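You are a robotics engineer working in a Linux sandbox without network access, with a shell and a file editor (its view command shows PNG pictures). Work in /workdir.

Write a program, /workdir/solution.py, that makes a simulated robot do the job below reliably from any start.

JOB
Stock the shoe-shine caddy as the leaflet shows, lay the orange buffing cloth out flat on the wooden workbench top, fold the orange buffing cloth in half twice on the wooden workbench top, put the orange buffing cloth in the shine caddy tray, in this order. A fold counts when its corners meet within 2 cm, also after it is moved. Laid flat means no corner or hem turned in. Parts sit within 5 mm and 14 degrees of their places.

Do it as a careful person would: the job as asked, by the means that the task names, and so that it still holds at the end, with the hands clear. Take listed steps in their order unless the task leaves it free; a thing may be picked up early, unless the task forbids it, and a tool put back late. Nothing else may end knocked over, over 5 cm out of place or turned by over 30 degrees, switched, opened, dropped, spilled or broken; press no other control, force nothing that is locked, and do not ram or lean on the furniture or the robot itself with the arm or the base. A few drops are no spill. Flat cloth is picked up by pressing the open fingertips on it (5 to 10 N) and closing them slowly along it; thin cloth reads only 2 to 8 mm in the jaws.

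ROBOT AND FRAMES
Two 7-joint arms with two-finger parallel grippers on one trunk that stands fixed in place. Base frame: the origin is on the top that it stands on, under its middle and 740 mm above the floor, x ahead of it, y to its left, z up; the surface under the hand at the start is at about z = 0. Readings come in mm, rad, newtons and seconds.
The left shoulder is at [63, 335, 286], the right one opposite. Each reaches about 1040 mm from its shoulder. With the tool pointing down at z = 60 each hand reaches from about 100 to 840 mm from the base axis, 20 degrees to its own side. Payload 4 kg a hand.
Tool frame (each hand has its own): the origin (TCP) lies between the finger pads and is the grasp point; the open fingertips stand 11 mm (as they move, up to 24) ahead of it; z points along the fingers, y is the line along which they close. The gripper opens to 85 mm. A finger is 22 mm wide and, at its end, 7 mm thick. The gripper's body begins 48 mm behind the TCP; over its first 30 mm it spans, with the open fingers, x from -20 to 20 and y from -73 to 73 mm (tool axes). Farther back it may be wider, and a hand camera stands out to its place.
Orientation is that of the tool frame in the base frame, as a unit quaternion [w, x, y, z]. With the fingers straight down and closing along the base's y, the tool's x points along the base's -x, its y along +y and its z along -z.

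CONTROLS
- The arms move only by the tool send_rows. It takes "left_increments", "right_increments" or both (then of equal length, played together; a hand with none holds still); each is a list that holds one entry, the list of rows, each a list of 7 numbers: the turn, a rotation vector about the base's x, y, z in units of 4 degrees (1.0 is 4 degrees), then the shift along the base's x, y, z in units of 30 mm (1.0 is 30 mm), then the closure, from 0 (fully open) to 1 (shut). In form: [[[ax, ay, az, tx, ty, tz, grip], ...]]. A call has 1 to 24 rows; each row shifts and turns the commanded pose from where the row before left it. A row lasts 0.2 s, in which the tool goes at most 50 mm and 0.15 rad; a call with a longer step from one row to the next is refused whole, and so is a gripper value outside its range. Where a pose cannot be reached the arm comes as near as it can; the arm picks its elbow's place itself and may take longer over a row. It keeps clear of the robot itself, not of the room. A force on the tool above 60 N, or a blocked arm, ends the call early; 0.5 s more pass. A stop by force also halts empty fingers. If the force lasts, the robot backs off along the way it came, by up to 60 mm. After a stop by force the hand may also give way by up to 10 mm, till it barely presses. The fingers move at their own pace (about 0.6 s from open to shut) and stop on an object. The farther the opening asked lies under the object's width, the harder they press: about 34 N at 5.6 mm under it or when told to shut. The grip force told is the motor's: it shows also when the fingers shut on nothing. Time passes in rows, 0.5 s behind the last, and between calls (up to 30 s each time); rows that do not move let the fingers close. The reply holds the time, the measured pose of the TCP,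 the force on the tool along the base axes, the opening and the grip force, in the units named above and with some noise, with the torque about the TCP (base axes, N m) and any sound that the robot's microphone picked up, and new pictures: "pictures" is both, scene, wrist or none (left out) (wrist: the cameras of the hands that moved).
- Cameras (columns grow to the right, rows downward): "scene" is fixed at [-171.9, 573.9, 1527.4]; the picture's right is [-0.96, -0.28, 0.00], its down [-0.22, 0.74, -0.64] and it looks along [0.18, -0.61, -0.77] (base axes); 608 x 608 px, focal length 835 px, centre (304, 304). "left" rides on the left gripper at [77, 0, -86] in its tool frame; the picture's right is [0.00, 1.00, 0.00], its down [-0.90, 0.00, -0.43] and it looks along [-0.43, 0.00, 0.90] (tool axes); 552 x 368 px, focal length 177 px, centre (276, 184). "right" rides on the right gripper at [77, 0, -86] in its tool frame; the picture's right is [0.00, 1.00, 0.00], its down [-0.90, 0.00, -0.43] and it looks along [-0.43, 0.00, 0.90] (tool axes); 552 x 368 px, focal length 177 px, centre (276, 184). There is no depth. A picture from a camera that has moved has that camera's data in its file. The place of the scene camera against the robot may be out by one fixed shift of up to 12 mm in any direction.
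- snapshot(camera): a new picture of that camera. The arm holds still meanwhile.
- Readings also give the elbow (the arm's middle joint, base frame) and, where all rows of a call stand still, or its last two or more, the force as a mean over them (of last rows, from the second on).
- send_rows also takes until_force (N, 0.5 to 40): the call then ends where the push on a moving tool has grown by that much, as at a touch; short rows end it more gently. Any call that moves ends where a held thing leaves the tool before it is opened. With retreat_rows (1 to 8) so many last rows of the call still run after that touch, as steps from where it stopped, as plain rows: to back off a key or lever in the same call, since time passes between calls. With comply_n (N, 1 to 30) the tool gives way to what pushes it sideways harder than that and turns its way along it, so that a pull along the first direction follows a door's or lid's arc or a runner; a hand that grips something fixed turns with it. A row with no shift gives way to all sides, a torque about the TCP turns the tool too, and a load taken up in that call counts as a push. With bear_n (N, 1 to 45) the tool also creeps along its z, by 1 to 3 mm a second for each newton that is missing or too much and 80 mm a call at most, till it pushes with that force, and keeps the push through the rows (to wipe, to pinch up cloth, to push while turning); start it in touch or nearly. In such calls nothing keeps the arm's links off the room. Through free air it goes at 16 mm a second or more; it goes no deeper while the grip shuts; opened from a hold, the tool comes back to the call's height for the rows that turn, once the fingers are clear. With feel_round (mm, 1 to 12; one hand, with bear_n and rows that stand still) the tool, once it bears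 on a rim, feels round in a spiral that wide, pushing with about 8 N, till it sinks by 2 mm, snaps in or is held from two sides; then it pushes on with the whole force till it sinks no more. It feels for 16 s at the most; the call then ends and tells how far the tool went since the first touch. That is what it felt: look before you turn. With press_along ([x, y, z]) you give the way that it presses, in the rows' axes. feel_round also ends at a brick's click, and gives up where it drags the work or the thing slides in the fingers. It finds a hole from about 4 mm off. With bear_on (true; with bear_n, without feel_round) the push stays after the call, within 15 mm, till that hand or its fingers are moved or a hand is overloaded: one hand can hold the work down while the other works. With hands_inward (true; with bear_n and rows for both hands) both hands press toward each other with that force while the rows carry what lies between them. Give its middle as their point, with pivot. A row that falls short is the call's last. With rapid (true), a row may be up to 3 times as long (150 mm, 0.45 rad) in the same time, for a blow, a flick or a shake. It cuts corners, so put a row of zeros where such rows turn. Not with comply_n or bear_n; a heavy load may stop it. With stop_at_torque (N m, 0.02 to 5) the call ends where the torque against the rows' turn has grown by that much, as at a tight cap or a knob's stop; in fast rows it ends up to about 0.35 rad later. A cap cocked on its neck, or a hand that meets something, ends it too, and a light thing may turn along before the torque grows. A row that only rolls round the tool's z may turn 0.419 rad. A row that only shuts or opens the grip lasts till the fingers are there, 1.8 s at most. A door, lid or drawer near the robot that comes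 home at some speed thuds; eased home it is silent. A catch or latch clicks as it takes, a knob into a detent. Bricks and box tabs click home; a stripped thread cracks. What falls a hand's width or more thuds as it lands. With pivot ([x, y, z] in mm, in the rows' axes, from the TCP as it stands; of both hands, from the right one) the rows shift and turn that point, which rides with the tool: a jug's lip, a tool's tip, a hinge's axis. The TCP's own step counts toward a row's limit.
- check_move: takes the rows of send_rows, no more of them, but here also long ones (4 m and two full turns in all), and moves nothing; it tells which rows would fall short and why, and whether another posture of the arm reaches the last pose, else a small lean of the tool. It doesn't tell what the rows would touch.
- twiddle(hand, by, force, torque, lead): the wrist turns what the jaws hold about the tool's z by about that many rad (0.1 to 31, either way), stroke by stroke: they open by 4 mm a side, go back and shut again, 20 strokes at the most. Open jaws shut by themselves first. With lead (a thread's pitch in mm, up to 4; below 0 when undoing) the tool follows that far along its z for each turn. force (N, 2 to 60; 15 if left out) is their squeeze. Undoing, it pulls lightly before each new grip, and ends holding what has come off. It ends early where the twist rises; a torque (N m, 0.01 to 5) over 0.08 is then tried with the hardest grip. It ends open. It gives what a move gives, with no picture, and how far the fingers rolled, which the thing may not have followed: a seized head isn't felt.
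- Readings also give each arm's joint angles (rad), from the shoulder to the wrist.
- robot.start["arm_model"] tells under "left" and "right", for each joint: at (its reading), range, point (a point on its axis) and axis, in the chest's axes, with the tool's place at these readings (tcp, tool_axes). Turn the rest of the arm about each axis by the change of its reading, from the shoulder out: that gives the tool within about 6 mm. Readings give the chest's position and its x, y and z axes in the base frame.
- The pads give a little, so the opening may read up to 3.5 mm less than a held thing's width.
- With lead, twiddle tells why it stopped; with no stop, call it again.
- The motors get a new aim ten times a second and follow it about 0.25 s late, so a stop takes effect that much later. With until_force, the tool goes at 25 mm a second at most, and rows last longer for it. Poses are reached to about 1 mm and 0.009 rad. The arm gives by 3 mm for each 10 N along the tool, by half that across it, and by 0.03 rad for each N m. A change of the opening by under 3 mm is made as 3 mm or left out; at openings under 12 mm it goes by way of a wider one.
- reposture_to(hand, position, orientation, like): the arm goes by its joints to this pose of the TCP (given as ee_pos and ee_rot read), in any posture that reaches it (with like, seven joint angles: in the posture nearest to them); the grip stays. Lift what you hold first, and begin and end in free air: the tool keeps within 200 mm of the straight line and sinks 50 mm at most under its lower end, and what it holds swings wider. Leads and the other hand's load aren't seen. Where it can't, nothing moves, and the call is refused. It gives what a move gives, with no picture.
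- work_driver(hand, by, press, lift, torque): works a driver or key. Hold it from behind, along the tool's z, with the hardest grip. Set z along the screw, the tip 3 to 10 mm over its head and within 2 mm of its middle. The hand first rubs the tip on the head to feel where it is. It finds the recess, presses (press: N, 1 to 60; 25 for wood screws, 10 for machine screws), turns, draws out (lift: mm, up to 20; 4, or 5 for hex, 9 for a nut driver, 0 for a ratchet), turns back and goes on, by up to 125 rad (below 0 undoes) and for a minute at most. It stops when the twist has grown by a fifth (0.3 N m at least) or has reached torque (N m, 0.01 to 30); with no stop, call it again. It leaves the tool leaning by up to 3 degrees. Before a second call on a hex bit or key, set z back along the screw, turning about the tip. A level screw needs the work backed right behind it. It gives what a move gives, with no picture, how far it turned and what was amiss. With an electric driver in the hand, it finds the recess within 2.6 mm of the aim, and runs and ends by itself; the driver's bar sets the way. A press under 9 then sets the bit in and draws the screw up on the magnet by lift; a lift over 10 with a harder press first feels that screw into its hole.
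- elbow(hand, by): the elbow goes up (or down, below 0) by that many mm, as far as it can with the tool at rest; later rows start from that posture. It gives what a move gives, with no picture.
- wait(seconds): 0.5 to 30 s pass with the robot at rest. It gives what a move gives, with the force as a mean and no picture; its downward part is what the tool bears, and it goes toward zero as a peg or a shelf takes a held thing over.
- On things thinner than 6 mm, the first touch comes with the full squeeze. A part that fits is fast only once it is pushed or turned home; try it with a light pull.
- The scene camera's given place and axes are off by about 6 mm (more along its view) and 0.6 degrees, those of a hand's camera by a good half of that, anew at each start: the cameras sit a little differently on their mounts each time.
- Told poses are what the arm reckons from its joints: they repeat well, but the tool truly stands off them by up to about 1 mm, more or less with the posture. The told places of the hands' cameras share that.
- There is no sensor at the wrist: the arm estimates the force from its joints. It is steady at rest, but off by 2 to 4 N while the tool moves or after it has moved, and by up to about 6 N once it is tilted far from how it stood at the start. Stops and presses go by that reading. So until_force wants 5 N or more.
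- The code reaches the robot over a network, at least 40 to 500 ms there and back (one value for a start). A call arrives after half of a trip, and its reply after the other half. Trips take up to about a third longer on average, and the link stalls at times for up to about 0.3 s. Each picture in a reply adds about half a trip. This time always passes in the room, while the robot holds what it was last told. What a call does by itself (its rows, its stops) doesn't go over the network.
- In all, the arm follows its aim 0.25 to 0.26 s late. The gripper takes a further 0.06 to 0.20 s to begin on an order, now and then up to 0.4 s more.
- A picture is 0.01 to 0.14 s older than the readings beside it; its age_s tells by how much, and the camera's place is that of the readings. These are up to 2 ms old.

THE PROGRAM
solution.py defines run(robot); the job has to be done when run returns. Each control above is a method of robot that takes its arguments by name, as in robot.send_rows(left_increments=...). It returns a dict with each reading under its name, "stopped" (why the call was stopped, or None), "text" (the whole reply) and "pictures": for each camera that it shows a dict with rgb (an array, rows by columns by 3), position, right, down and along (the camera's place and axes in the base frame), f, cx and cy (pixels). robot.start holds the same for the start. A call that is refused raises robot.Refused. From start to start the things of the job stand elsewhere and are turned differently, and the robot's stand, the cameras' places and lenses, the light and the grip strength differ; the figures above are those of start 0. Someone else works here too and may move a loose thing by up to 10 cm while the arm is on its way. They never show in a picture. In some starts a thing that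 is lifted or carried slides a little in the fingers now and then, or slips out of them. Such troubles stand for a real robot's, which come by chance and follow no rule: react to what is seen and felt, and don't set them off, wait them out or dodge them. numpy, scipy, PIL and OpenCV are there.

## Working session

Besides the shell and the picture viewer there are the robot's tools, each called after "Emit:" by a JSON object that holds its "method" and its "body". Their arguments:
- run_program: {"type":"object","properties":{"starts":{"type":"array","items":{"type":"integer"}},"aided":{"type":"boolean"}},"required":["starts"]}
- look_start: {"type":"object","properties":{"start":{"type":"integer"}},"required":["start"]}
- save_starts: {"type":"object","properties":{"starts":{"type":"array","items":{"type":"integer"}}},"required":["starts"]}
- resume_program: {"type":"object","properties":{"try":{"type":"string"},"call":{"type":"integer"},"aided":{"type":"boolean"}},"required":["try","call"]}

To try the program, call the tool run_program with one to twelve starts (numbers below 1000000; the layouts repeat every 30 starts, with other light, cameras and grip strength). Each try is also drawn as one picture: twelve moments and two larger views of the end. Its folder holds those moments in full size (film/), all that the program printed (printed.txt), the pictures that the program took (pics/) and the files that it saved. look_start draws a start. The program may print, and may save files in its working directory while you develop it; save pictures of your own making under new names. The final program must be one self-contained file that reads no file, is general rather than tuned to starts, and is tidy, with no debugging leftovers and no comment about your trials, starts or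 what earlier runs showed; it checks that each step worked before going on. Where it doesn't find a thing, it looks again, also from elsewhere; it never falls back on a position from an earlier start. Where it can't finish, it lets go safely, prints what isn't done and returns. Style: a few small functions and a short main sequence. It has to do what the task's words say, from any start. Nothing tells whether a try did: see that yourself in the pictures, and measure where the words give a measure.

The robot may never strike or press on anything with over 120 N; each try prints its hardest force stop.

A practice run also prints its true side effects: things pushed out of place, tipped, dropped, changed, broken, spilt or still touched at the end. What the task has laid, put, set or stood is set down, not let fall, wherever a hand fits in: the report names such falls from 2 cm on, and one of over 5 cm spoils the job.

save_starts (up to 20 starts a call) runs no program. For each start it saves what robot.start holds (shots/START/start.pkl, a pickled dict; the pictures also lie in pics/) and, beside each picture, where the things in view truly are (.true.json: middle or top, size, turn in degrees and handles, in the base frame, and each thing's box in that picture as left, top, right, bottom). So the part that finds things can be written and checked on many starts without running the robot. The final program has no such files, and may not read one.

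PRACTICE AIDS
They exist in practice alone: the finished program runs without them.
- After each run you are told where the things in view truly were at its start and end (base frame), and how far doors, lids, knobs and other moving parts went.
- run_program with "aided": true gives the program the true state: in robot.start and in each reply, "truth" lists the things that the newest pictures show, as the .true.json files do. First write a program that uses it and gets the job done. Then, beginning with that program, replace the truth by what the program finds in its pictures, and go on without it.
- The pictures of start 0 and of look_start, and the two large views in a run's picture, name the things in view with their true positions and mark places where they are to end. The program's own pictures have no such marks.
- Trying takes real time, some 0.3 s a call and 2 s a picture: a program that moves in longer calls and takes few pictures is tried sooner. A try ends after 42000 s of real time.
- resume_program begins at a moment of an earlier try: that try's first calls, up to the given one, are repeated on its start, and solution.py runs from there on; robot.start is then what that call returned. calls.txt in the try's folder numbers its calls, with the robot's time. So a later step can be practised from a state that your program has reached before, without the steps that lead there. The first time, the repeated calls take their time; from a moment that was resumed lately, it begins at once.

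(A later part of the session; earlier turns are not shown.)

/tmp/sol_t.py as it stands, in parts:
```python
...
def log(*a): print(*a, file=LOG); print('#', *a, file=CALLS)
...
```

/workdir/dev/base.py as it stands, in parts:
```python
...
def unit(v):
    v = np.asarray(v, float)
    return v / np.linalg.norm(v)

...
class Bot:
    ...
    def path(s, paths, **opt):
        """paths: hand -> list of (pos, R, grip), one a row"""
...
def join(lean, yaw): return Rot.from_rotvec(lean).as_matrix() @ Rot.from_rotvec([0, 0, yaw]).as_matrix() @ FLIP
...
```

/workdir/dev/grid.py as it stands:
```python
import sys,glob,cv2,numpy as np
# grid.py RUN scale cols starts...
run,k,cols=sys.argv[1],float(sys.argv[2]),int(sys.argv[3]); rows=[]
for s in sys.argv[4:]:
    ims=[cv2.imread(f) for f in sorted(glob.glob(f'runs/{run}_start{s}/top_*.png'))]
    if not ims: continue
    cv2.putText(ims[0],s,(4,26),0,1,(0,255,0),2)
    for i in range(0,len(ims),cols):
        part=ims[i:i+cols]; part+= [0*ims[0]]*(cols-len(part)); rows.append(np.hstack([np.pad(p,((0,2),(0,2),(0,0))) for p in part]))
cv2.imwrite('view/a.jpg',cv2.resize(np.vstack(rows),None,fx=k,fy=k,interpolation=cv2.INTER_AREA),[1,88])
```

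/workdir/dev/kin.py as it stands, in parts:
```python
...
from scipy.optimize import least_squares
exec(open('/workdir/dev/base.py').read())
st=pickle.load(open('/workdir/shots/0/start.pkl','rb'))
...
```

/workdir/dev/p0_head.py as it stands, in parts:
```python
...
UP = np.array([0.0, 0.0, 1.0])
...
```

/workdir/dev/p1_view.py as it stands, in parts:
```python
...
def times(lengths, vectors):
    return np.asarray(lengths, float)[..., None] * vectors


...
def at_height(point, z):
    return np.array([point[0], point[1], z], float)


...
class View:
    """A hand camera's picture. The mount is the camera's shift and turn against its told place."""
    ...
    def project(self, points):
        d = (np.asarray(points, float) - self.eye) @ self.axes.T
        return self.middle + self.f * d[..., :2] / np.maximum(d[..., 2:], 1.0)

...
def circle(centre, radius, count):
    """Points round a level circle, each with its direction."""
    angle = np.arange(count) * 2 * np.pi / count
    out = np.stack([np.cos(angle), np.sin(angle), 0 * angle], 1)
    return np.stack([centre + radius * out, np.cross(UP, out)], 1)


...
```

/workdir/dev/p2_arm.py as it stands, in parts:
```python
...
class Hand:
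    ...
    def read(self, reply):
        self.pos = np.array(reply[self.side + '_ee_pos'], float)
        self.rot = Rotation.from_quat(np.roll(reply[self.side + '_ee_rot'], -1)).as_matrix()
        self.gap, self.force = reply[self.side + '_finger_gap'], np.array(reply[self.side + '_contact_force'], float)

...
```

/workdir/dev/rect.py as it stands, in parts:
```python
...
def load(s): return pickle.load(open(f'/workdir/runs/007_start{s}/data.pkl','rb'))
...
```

View /workdir/view/a.jpg

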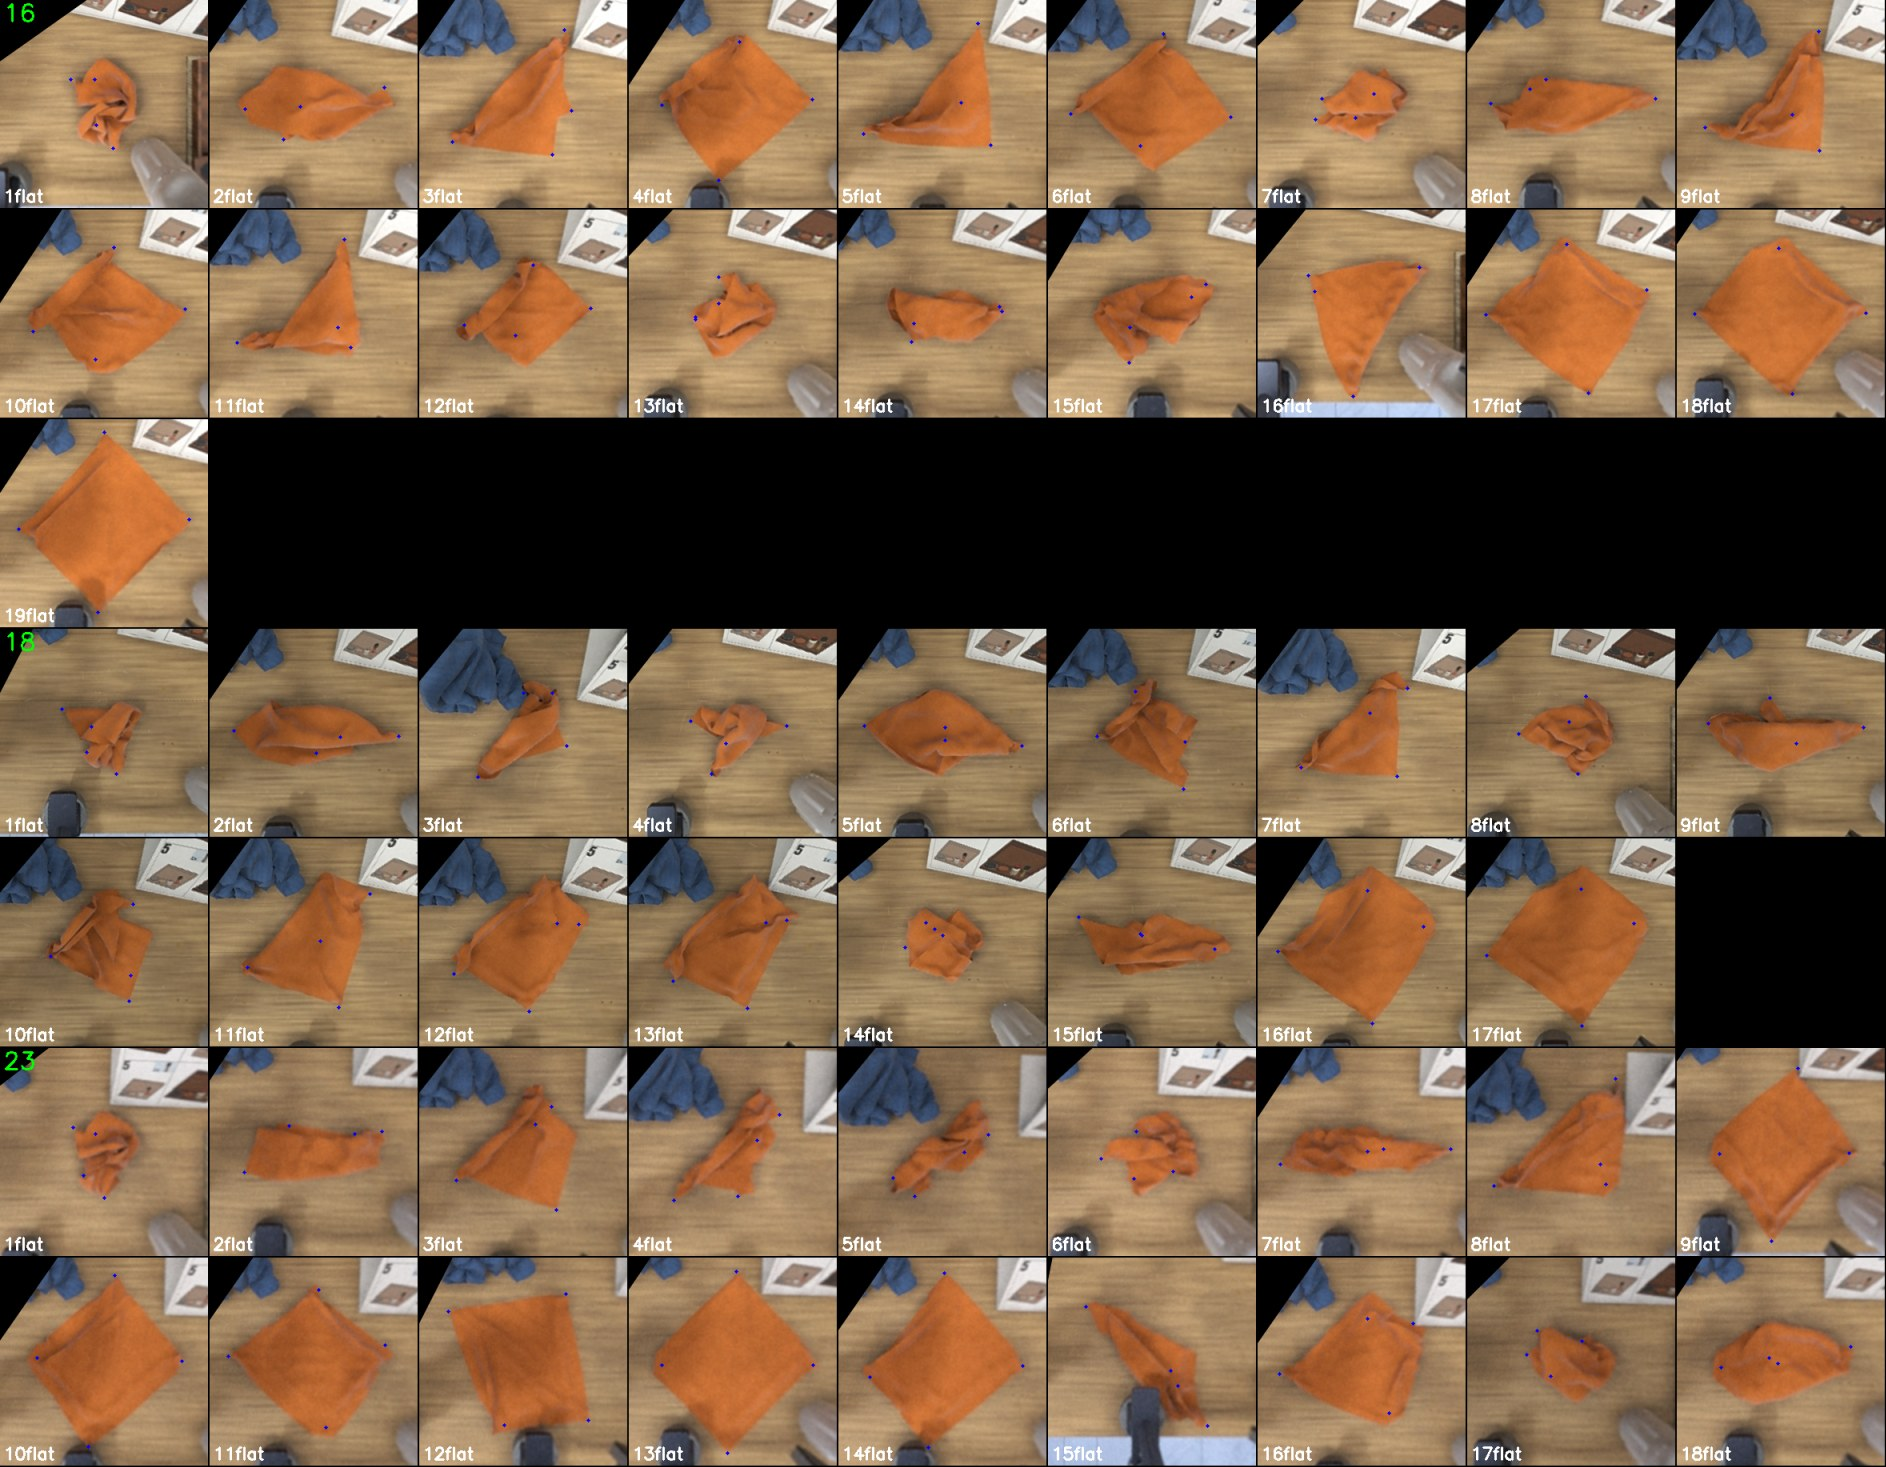

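```bash
cd /workdir; cat > dev/lib.py <<'PY'
import pickle, sys, os
_src = ''.join(open(f'/workdir/dev/{p}.py').read() for p in ('p0_head','p1_view','p2_arm','p3_find','p4_stock','p5_cloth'))
exec(_src)
def r0(x): return np.round(np.asarray(x, float)).astype(int).tolist()
def r1(x): return np.round(np.asarray(x, float), 1).tolist()
def note(*a): pass
PY
cat > /tmp/a.py <<'PY'
import sys; sys.path.insert(0,'/workdir/dev')
from lib import *
D,mount,wood,cad=pickle.load(open('/workdir/runs/039_start14/data.pkl','rb'))
D=[d for d in D if d['tag']=='flat']
cols=[]
for i,d in enumerate(D):
    if i<4: continue
    print(i+1,r0(d['K']))
    V=View(*d['views'][0],mount); col=[]
    for k in range(4):
        c=d['K'][k]; m=d['ring'].mean(0); u=unit(at_height(c-m,0)); v=np.cross(UP,u)
        I,J=np.meshgrid(np.arange(130),np.arange(130)); X=at_height(c,3)+times((45-J)*0.9,u)+times((65-I)*0.9,v)
        im=cv2.remap(V.picture['rgb'],V.project(X).astype(np.float32),None,cv2.INTER_CUBIC)[:,:,::-1].copy(); cv2.circle(im,(65,45),2,(255,0,0),-1)
        cv2.putText(im,f'{i+1} z{c[2]:.0f}',(2,12),0,.45,(255,255,255),1); col.append(im)
    cols.append(np.vstack(col))
cv2.imwrite('/workdir/view/a.jpg',np.hstack(cols))
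PY
python3 /tmp/a.py
```

```text
5 [[292, 225, 7], [401, -31, 19], [115, -134, 8], [29, 141, 2]]
6 [[298, 226, 10], [401, -31, 19], [115, -134, 8], [25, 143, 1]]
7 [[300, 227, 11], [402, -32, 19], [115, -133, 8], [28, 145, 1]]
8 [[84, 40, 18], [366, -21, 16], [295, -321, 8], [19, -248, 1]]
9 [[28, -69, 16], [212, 99, 1], [451, -89, 10], [236, -278, 1]]
10 [[37, -76, 16], [224, 100, 1], [448, -87, 16], [264, -278, 1]]
11 [[26, -238, 26], [87, 34, 1], [392, -37, 12], [314, -300, 1]]
12 [[30, -55, 10], [217, 115, 1], [441, -76, 18], [257, -266, 1]]
13 [[250, -302, 7], [39, -107, 6], [238, 106, 21], [376, -103, 1]]
14 [[247, -305, 12], [34, -125, 2], [230, 105, 19], [376, -104, 1]]
15 [[295, -311, 1], [22, -239, 1], [109, 48, 16], [339, -58, 1]]
16 [[282, -288, 2], [52, -111, 1], [234, 118, 19], [408, -62, 1]]
17 [[285, -310, 4], [21, -228, 1], [87, 53, 17], [330, -32, 1]]
18 [[435, -59, 6], [255, -263, 1], [35, -55, 15], [203, 96, 1]]
```

View /workdir/view/a.jpg

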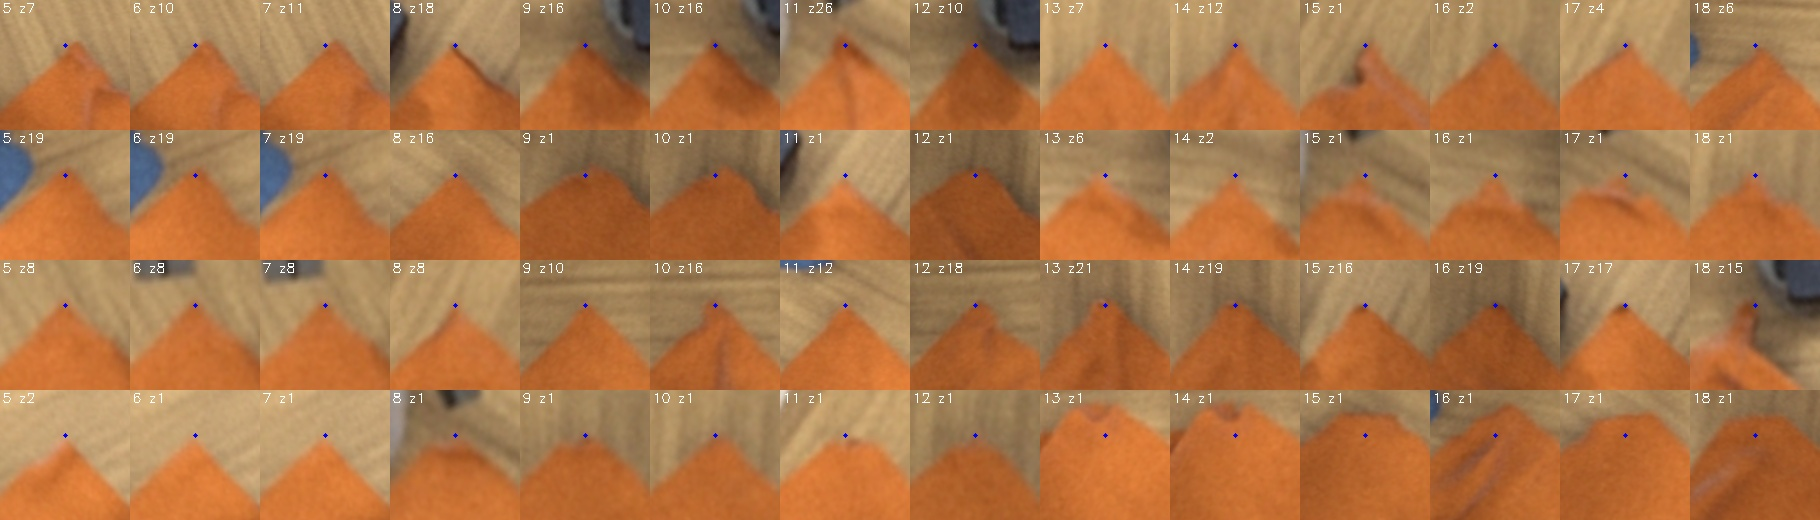

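```bash
cd /workdir; ls -d runs/037*; python3 dev/grid.py 037 0.45 16 0 1 14 16 18 20 23 26 3; for s in 0 16 18; do echo == $s; grep -E "flat|carry|tug|left the" runs/037_start$s/log.txt | sed -e 's/ flat t/ t/; s/share //; s/sides.*blunt/bl/; s/| open [0-9.]*//; s/lane //; s/ m [0-9-]* / /; s/stopped in row/row/; s/: the held.*/ LOST/; s/, /,/g; s/carry//; s/gaps //' | awk '{ if ($0 ~ /^[0-9]/) printf "\n%s", $0; else printf " |%s", $0 }' | tr -s ' ' | cut -c1-130; echo; done
```

```text
runs/037_start1
runs/037_start14
runs/037_start16
runs/037_start18
runs/037_start20
runs/037_start23
runs/037_start26
runs/037_start3
== 0

== 16

1 t22 0.24 bl 51 rag 36 top 58 [70,170,57,125] | t50 l [230,-240] 270 w 0 [3.6] []
2 t84 0.29 bl 20 rag 19 top 49 [112,155,60,178] | t126 lr [318,-198] 330 w 4.0 [2.3,3.2] []
3 t171 0.43 bl 40 rag 24 top 58 [45,221,259,149] | t210 rl [122,-258] 240 w 2.3 [2.9,2.0] []
4 t246 0.69 bl 30 rag 25 top 34 [207,255,196,191] | t270 rl [122,-258] 240 w 3.4 [2.0,2.3] []
5 t305 0.64 bl 27 rag 18 top 37 [136,297,192,289] | ! 365.7 row 2 (left hand) LOST | t366 rl [122,-258] 240 w 3.5 [2.9,0.0] []
6 t378 0.59 bl 15 rag 21 top 36 [148,300,185,283] | t410 lr [318,-198] 330 w 3.2 [2.3,2.3] []
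7 t451 0.88 bl 8 rag 16 top 24 [277,315,261,271]
8 t518 0.97 bl 4 rag 5 top 13 [288,316,282,294] | t544 rl [122,-258] 240 w 4.5 [0.0,2.3] []
9 t555 0.95 bl 5 rag 6 top 16 [292,297,274,309]
10 t622 0.96 bl 6 rag 5 top 17 [293,306,277,304] | t643 lr [332,19] 15 w 0 [2.3,2.3] [] | t752 r [181,-469] 90 w 0 [3.2] []

== 18

1 t22 0.20 bl 17 rag 19 top 73 [91,128,86,117] | t50 l [230,-240] 270 w 0 [3.3] []
2 t82 0.29 bl 9 rag 19 top 54 [123,46,101,166] | t102 r [230,160] 90 w 0 [2.6] []
3 t128 0.40 bl 248 rag 47 top 40 [175,245,190,243] | t159 lr [326,16] 45 w 2.9 [2.3,1.7] []
4 t200 0.52 bl 1839 rag 99 top 38 [284,172,28,268] | t223 lr [326,16] 45 w 3.6 [2.3,2.3] []
5 t264 0.89 bl 10 rag 16 top 25 [280,248,298,281]
6 t326 0.89 bl 2 rag 6 top 16 [291,246,292,270] | t352 rl [122,-258] 240 w 4.5 [2.3,2.3] []
7 t388 0.96 bl 9 rag 7 top 20 [295,306,284,243]
8 t451 0.97 bl 10 rag 8 top 17 [292,309,285,248] | ! 484.1 row 2 (right hand) LOST | t484 lr [326,16] 45 w 4.5 [2.3,0.0] []
9 t504 0.95 bl 10 rag 7 top 18 [285,305,285,251]
10 t571 0.98 bl 10 rag 9 top 16 [291,306,282,278] | t601 rl [122,-258] 240 w 4.4 [2.3,2.0] []
11 t638 0.90 bl 14 rag 10 top 23 [294,305,271,230]
12 t693 0.96 bl 10 rag 9 top 19 [289,311,291,254] | ! 722.7 row 2 (right hand) LOST | t723 lr [326,16] 45 w 4.6 [2.3,0.0] []
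13 t740 0.92 bl 11 rag 8 top 22 [280,312,292,258]
14 t808 0.43 bl 39 rag 45 top 59 [201,227,223,205] | ! 828.4 row 2 (right hand) LOST | t830 lr [326,16] 45 w 4.4 [2.6,0.0] [] | sh
grep: runs/037_start0/log.txt: No such file or directory
```

View /workdir/view/a.jpg

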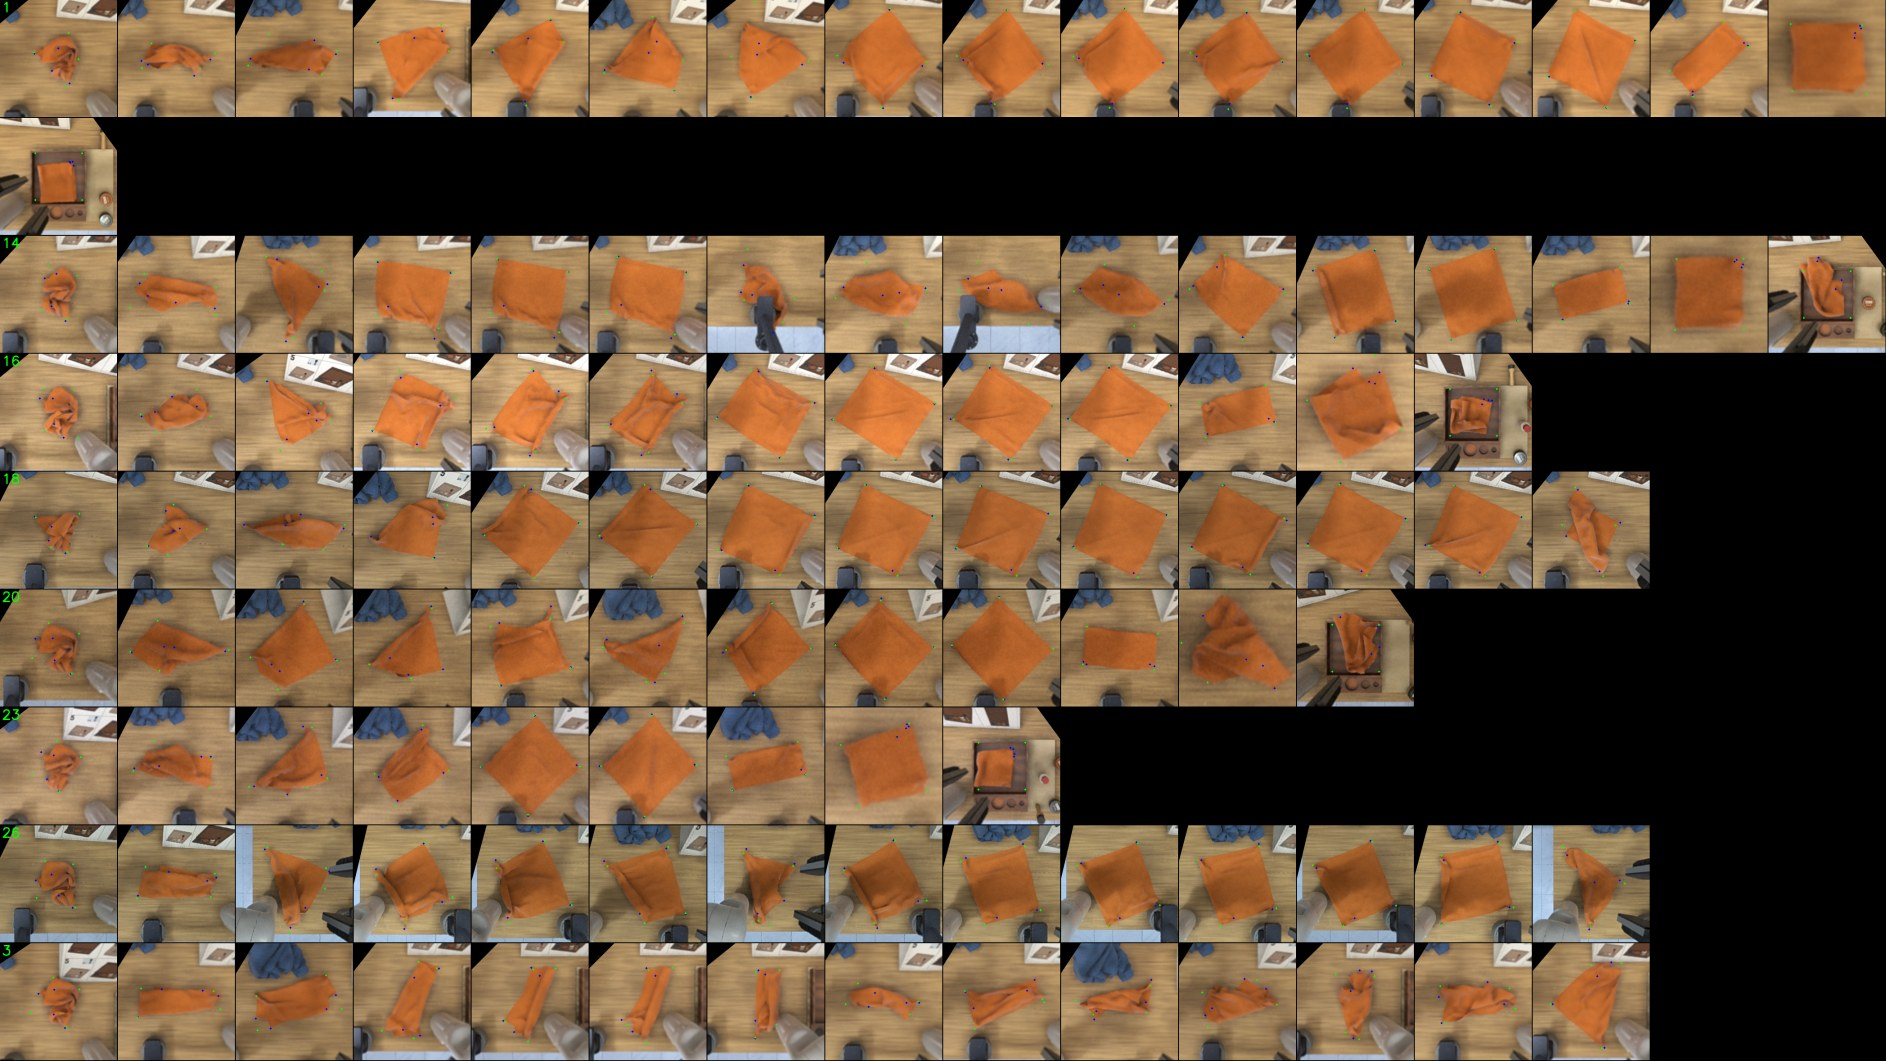

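```bash
cd /workdir; cat dev/p3_find.py | sed -n 1,190p; python3 - <<'PY'
import cv2,glob,numpy as np
fs=[sorted(glob.glob(f'shots/{s}/pics/*scene.png'))[0] for s in (0,8,19,26,2,12)]
ims=[cv2.imread(f) for f in fs]
cv2.imwrite('view/a.jpg',np.vstack([np.hstack(ims[:3]),np.hstack(ims[3:])]),[1,85])
PY
```

```text
# ---------------------------------------------------------------- the bench, the caddy and the leaflet

ANY = (-9, 9)
COLOURS = {  # ranges of the four tones, counted from those of the bench's wood
    'wood': [(-0.07, 0.08), (-0.1, 0.13), ANY, ANY],
    'brown': [(-0.08, 0.22), ANY, ANY, (0.08, 9)],
    'orange': [(0.14, 9), (-0.17, 9), ANY, ANY],
    'red': [(0.28, 9), (-9, -0.1), ANY, ANY],
    'black': [(-9, -0.04), ANY, (-9, -0.45), ANY],
    'grey': [(-9, -0.13), (-9, -0.18), ANY, ANY],
    'white': [(-0.3, -0.11), (-0.45, -0.21), (-0.3, 9), ANY],
    'blue': [(-9, -0.3), (-9, -0.45), (-9, -0.35), ANY],
}
WELLS = np.array([[-74, -110.4, 18.7], [-10.5, -110.4, 18.7], [44, -110.4, 18.7], [87, -110.4, 18.7]])
WELL_RADII, BLOCK_TOP, RIM = (27.9, 27.9, 18.9, 10.9), 28.0, 44.0
LEAFLET = np.array([[-210, -96, 0], [210, -96, 0], [210, 57, 265], [-210, 57, 265]])


class Plan:
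    """The bench seen from above, as a grid."""

    def __init__(self, cell, corner, size):
        self.cell, self.corner = cell, np.array(corner[:2], float)
        rows, columns = np.mgrid[:int(size[1] / cell), :int(size[0] / cell)]
        self.points = self.place(np.stack([columns, rows], -1))

    def place(self, pixels):
        xy = self.corner + np.asarray(pixels, float) * self.cell
        return np.concatenate([xy, np.full_like(xy[..., :1], 3.0)], -1)

    def at(self, grid, points):
        return sample(grid.astype(np.float32), (points[..., :2] - self.corner) / self.cell)


PLAN = Plan(2.0, (-150, -1150), (1000, 1650))


def wood_tone(views):
    pixels = np.concatenate([view.tones[view.free > 0] for view in views])
    red, yellow = pixels[:, 0], pixels[:, 1]
    return np.median(pixels[(red > 0.1) & (red < 0.4) & (yellow > 0.28) & (yellow > 1.35 * red)], axis=0)


def coloured(view, wood, *names):
    """For each pixel, from 0 to 1, how well it has one of these colours."""
    tone, ranges = view.tones - wood, np.array([COLOURS[name] for name in names], np.float32)
    inside = np.max([np.minimum(tone - bounds[:, 0], bounds[:, 1] - tone).min(-1) for bounds in ranges], axis=0)
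    return np.clip(0.5 + inside / 0.06, 0, 1) * view.free


def pooled(views, images, points, least=1):
    """The images' mean value at each point, over the views that see it."""
    return sum(view.at(image, points) for view, image in zip(views, images)) / np.maximum(
        sum(view.at(view.free, points) for view in views), least)


def largest_patch(mask):
    labels, count = ndimage.label(mask)
    return labels == 1 + np.bincount(labels.ravel())[1:].argmax() if count else mask


def caddy_edges():
    rims = [circle(at_height(well, BLOCK_TOP), radius, int(radius) + 10) for well, radius in zip(WELLS, WELL_RADII)]
    walls = [line([-105, -146, BLOCK_TOP], [105, -146, BLOCK_TOP], 20), line([-100, 146, RIM], [100, 146, RIM], 12)]
    walls += [line([-100, v, RIM], [100, v, RIM], 16) for v in (-74.7, -67.7)]
    walls += [line([u, -62, RIM], [u, 135, RIM], 14) for u in (-112, -105, 105, 112)]
    walls += [line([u, -140, BLOCK_TOP], [u, -80, BLOCK_TOP], 8) for u in (-112, 112)]
    return np.concatenate(rims + walls + [circle(well, 19.8, 30) for well in WELLS[:2]])


def finger_edges(view):
    y, z = view.gap / 2, tip_ahead(view.gap)
    ends = [((11, y + 1, z), (11, y + 6, z), 8), ((9, y, z), (-9, y, z), 12), ((-11, y, z - 2), (-11, y, z - 33), 20),
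            ((11, y + 7, z - 1), (11, y + 7, z - 6), 5)]
    edges = [line(np.multiply(a, [1, side, 1]), np.multiply(b, [1, side, 1]), count) for a, b, count in ends for side in (-1, 1)]
    return placed(np.concatenate(edges), view.rot, view.pos)


def fit_frame(frame, edges, views, spread, reaches, shown=lambda view, points: True):
    """Shifts and turns a thing on the bench till its edges fit the views."""
    def outline(x):
        moved = Frame(*x)
        return [view.drawn(placed(edges, moved.axes, moved.origin), mask) for view, mask in zip(views, masks)]

    masks = [shown(view, frame.world(edges[:, 0])) for view in views]
    x, quality = fit_edges(outline, [*frame.origin[:2], frame.yaw], [spread, spread, spread / 150],
                           [view.edges for view in views], reaches)
    return Frame(*x), quality


def find_caddy(views, wood):
    brown = pooled(views, [coloured(view, wood, 'brown') for view in views], PLAN.points + UP * 30)
    patch = largest_patch(cv2.blur((cv2.blur(brown, (9, 9)) > 0.5).astype(np.float32), (25, 25)) > 0.55)
    if not 0.6 < patch.sum() * PLAN.cell ** 2 / (224 * 292) < 1.5:
        return None
    a, b, c, _ = cv2.boxPoints(cv2.minAreaRect(PLAN.points[patch][:, :2].astype(np.float32)))
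    yaw = bearing(min(a - b, c - b, key=np.linalg.norm))
    caddy, quality = max((fit_frame(Frame(*(a + c) / 2, yaw + flip), caddy_edges(), views, 10, (6, 5, 4, 3, 2, 2))
                          for flip in (0, np.pi)), key=lambda fit: fit[1])
    return caddy if quality > 0.25 else None


def find_leaflet(views, wood):
    """Seeks the leaflet's foot, a white edge of its length with bare wood before and beside it."""
    white, bare = (pooled(views, [coloured(view, wood, name) for view in views], PLAN.points) for name in ('white', 'wood'))
    border = PLAN.points[::2, ::2][np.minimum(cv2.blur(white, (7, 7)), cv2.blur(bare, (7, 7)))[::2, ::2] > 0.25]
    if len(border) == 0:
        return None
    along = np.linspace(-200, 200, 15)
    inside = np.array([(x, 8, 0) for x in along])
    outside = np.array([(x, -10, 0) for x in along] + [(x, y, 0) for x in (-228, 228) for y in (-5, 0, 5, 10)])
    yaws = np.radians(np.arange(0, 360, 2))
    scores = np.array([PLAN.at(white, border[:, None] + inside @ axes.T).mean(1)
                       + PLAN.at(bare, border[:, None] + outside @ axes.T).mean(1) for axes in turn(times(yaws, UP))])
    k, cell = np.unravel_index(scores.argmax(), scores.shape)
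    rough = Frame(*(border[cell] + 96 * heading(yaws[k] + np.pi / 2))[:2], yaws[k])
    edges = np.concatenate([line(LEAFLET[k - 1], LEAFLET[k], 30) for k in range(4)])
    return fit_frame(rough, edges, views, 10, (8, 8, 6, 6, 4, 3, 2, 2))[0] if scores.max() > 1.3 else None


def calibrate(views, caddy):
    """Finds the camera's true mount from the open fingers and from the caddy as seen from several sides."""
    first, edges = views[0], caddy_edges()
    fingers = finger_edges(first)
    lit = edge_image(np.max([view.picture['rgb'] for view in views], axis=0))

    def fingers_drawn(x):
        first.remount(np.r_[x, 0, 0, 0][:6])
        return [(first.drawn(fingers)[0], np.ones(len(fingers)))]

    def all_drawn(x):
        for view in views:
            view.remount(x[:6])
        moved = Frame(*x[6:])
        return [view.drawn(placed(edges, moved.axes, moved.origin)) for view in views] + fingers_drawn(x[:6])

    shifted = max((fit_edges(fingers_drawn, guess, [5, 5, 5], [lit], (6, 4, 3, 2, 2))
                   for guess in product((-4, 4), (-4, 4), (0,))), key=lambda fit: fit[1])[0]
    x, quality = fit_edges(all_drawn, [*shifted, 0, 0, 0, *caddy.origin[:2], caddy.yaw], [3, 3, 3, 0.008, 0.008, 0.008, 6, 6, 0.03],
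                           [view.edges for view in views] + [lit], (7, 5, 4, 3, 3, 2, 2, 1.5))
    all_drawn(x)
    return x[:6], Frame(*x[6:]), quality


class Heap:
    """Something soft that lies on the bench, known by the cells that it covers."""

    def __init__(self, cells):
        self.away = ndimage.distance_transform_edt(~cells).astype(np.float32) * PLAN.cell if cells.any() else cells + 999.0

    def distance(self, points):
        return np.maximum(999 - PLAN.at(999 - self.away, points) - 18 * (points[..., 2] < 40), points[..., 2] - 150)


class Bench:
    """What stands on the bench, as solids to keep clear of and as a map of the free wood."""

    def __init__(self, hands, views, wood, caddy, leaflet):
        def box(u, v, top):
            return Solid(caddy.world([np.mean(u), np.mean(v), 0]), [np.ptp(u) / 2, np.ptp(v) / 2, top], caddy.axes)

        bare = np.max([view.at(coloured(view, wood, 'wood'), PLAN.points) for view in views], axis=0) > 0.6
        bare = largest_patch(ndimage.binary_opening(bare, iterations=4))
        top = cv2.fillConvexPoly(np.zeros(bare.shape, np.uint8), cv2.convexHull(cv2.findNonZero(bare.astype(np.uint8))), 1) > 0
        blue = pooled(views, [coloured(view, wood, 'blue') for view in views], PLAN.points) > 0.3
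        (start, near, _), (end, wall, _) = np.percentile(caddy.local(PLAN.points[bare]), [0.05, 99.95], axis=0)
        start = min(start, caddy.local(hands[0].shoulder)[0] - 45)
        self.wood, self.caddy, self.top = wood, caddy, top
        self.fixed = robot_solids(hands) + [
            Heap(largest_patch(ndimage.binary_opening(blue & top & ~bare, iterations=3))),
            box((-2000, 2000), (wall, 2000), 2000), box((min(end, 530) + 20, 2000), (-2000, 2000), 2000),
            box((-2000, 2000), (-2000, near - 230), 2000), box((-2000, start - 45), (wall - 300, 2000), 2000),
            box((-120, 230), (-155, 155), 12), box((-112, 112), (-146, -70), BLOCK_TOP),
            box((-112, 112), (-74.7, -67.7), RIM), box((-112, 112), (139, 146), RIM),
            box((-112, -105), (-74, 146), RIM), box((105, 112), (-74, 146), RIM)]
        self.middle = (hands[0].shoulder + hands[1].shoulder) * [0.5, 0.5, 0] + [170, -40, 0]
        self.furnish(leaflet, [])

    def part(self, kind):
        return next((part for part in self.parts if part.kind is kind), None)

    def others(self, kind):
        return [part for part in self.parts if part.kind is not kind]

    def furnish(self, leaflet, parts):
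        self.leaflet, self.parts = leaflet, parts
        plate = Solid(leaflet.world(LEAFLET.mean(0)), [210, 3, 153], leaflet.axes @ turn([-np.pi / 6, 0, 0]))
        self.standing = self.fixed + [plate]
```

View /workdir/view/a.jpg

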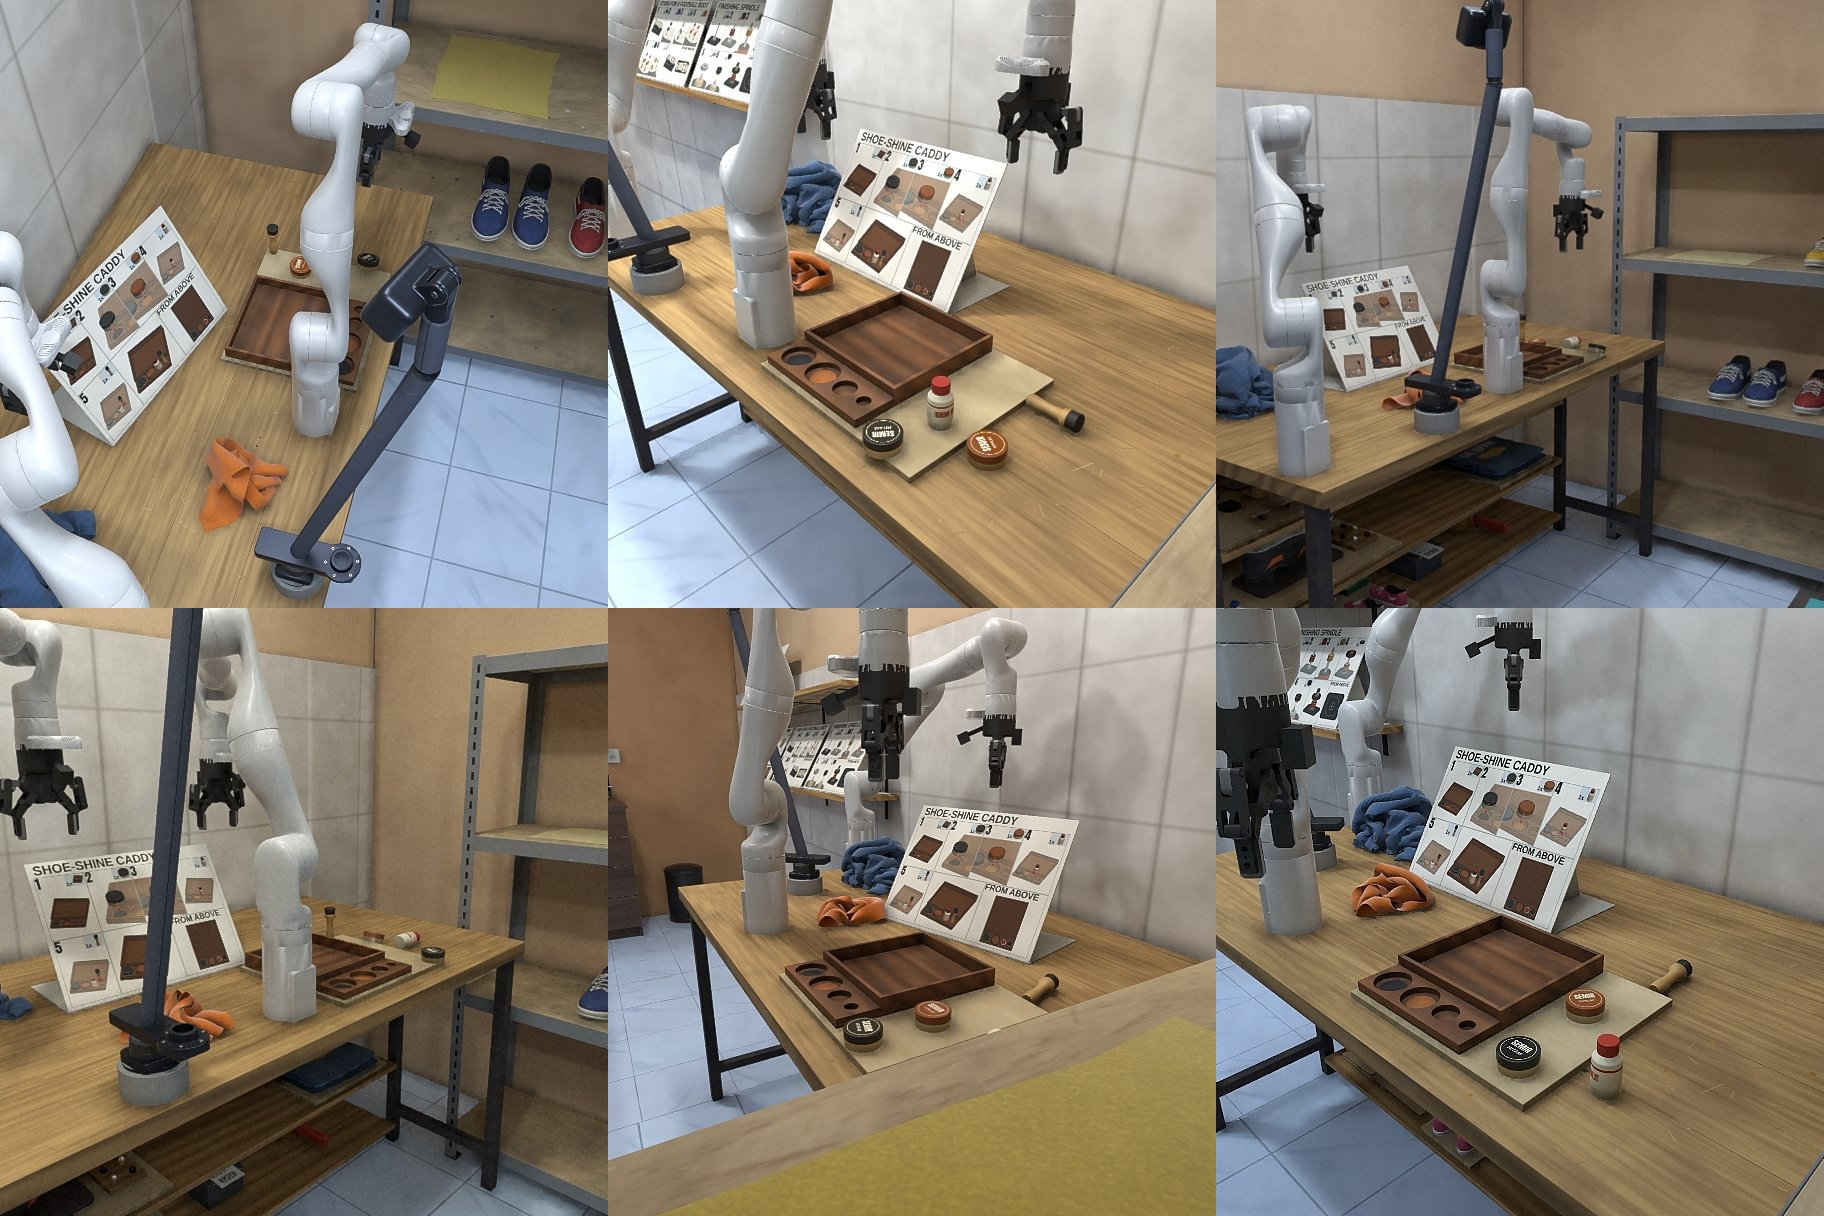

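```bash
cd /workdir
cat > /tmp/a.py <<'PY'
import re,glob,numpy as np,itertools
ds=[];dg=[]
for f in sorted(glob.glob('/workdir/runs/*/log.txt')+glob.glob('/workdir/runs/*/printed.txt')):
    for l in open(f,errors='ignore'):
        for m in re.finditer(r'\[(\[-?[\d.]+, -?[\d.]+, -?[\d.]+\](?:, )?){4}\]',l):
            K=np.array(eval(m.group(0)),float); d=sorted(np.linalg.norm(a-b) for a,b in itertools.combinations(K,2))
            ds+=[round(x) for x in d if x<25]
            if d[0]>285: dg.append([round(x) for x in d])
print(np.bincount(ds)); print(dg[:30])
PY
python3 /tmp/a.py
cat > /tmp/b.py <<'PY'
import sys; sys.path.insert(0,'/workdir/dev')
from lib import *
D,mount,wood,cad=pickle.load(open('/workdir/runs/039_start3/data.pkl','rb'))
ims=[cv2.resize(d['views'][0][0]['rgb'][:,:,::-1],None,fx=1.6,fy=1.6,interpolation=cv2.INTER_CUBIC) for d in D if d['tag'] in('p1','p2')]
cv2.imwrite('/workdir/view/a.jpg',np.hstack(ims))
PY
python3 /tmp/b.py
```

```text
[ 0  0  2  1  9  2  1  3  7  7 20 11  8  9 10  2 12 13  5  9  3  8  2  5
  5  2]
[[398, 407, 414, 426, 575, 588], [285, 289, 295, 317, 419, 419], [289, 290, 307, 313, 416, 432], [294, 296, 313, 316, 427, 435], [288, 289, 305, 310, 411, 432]]
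```

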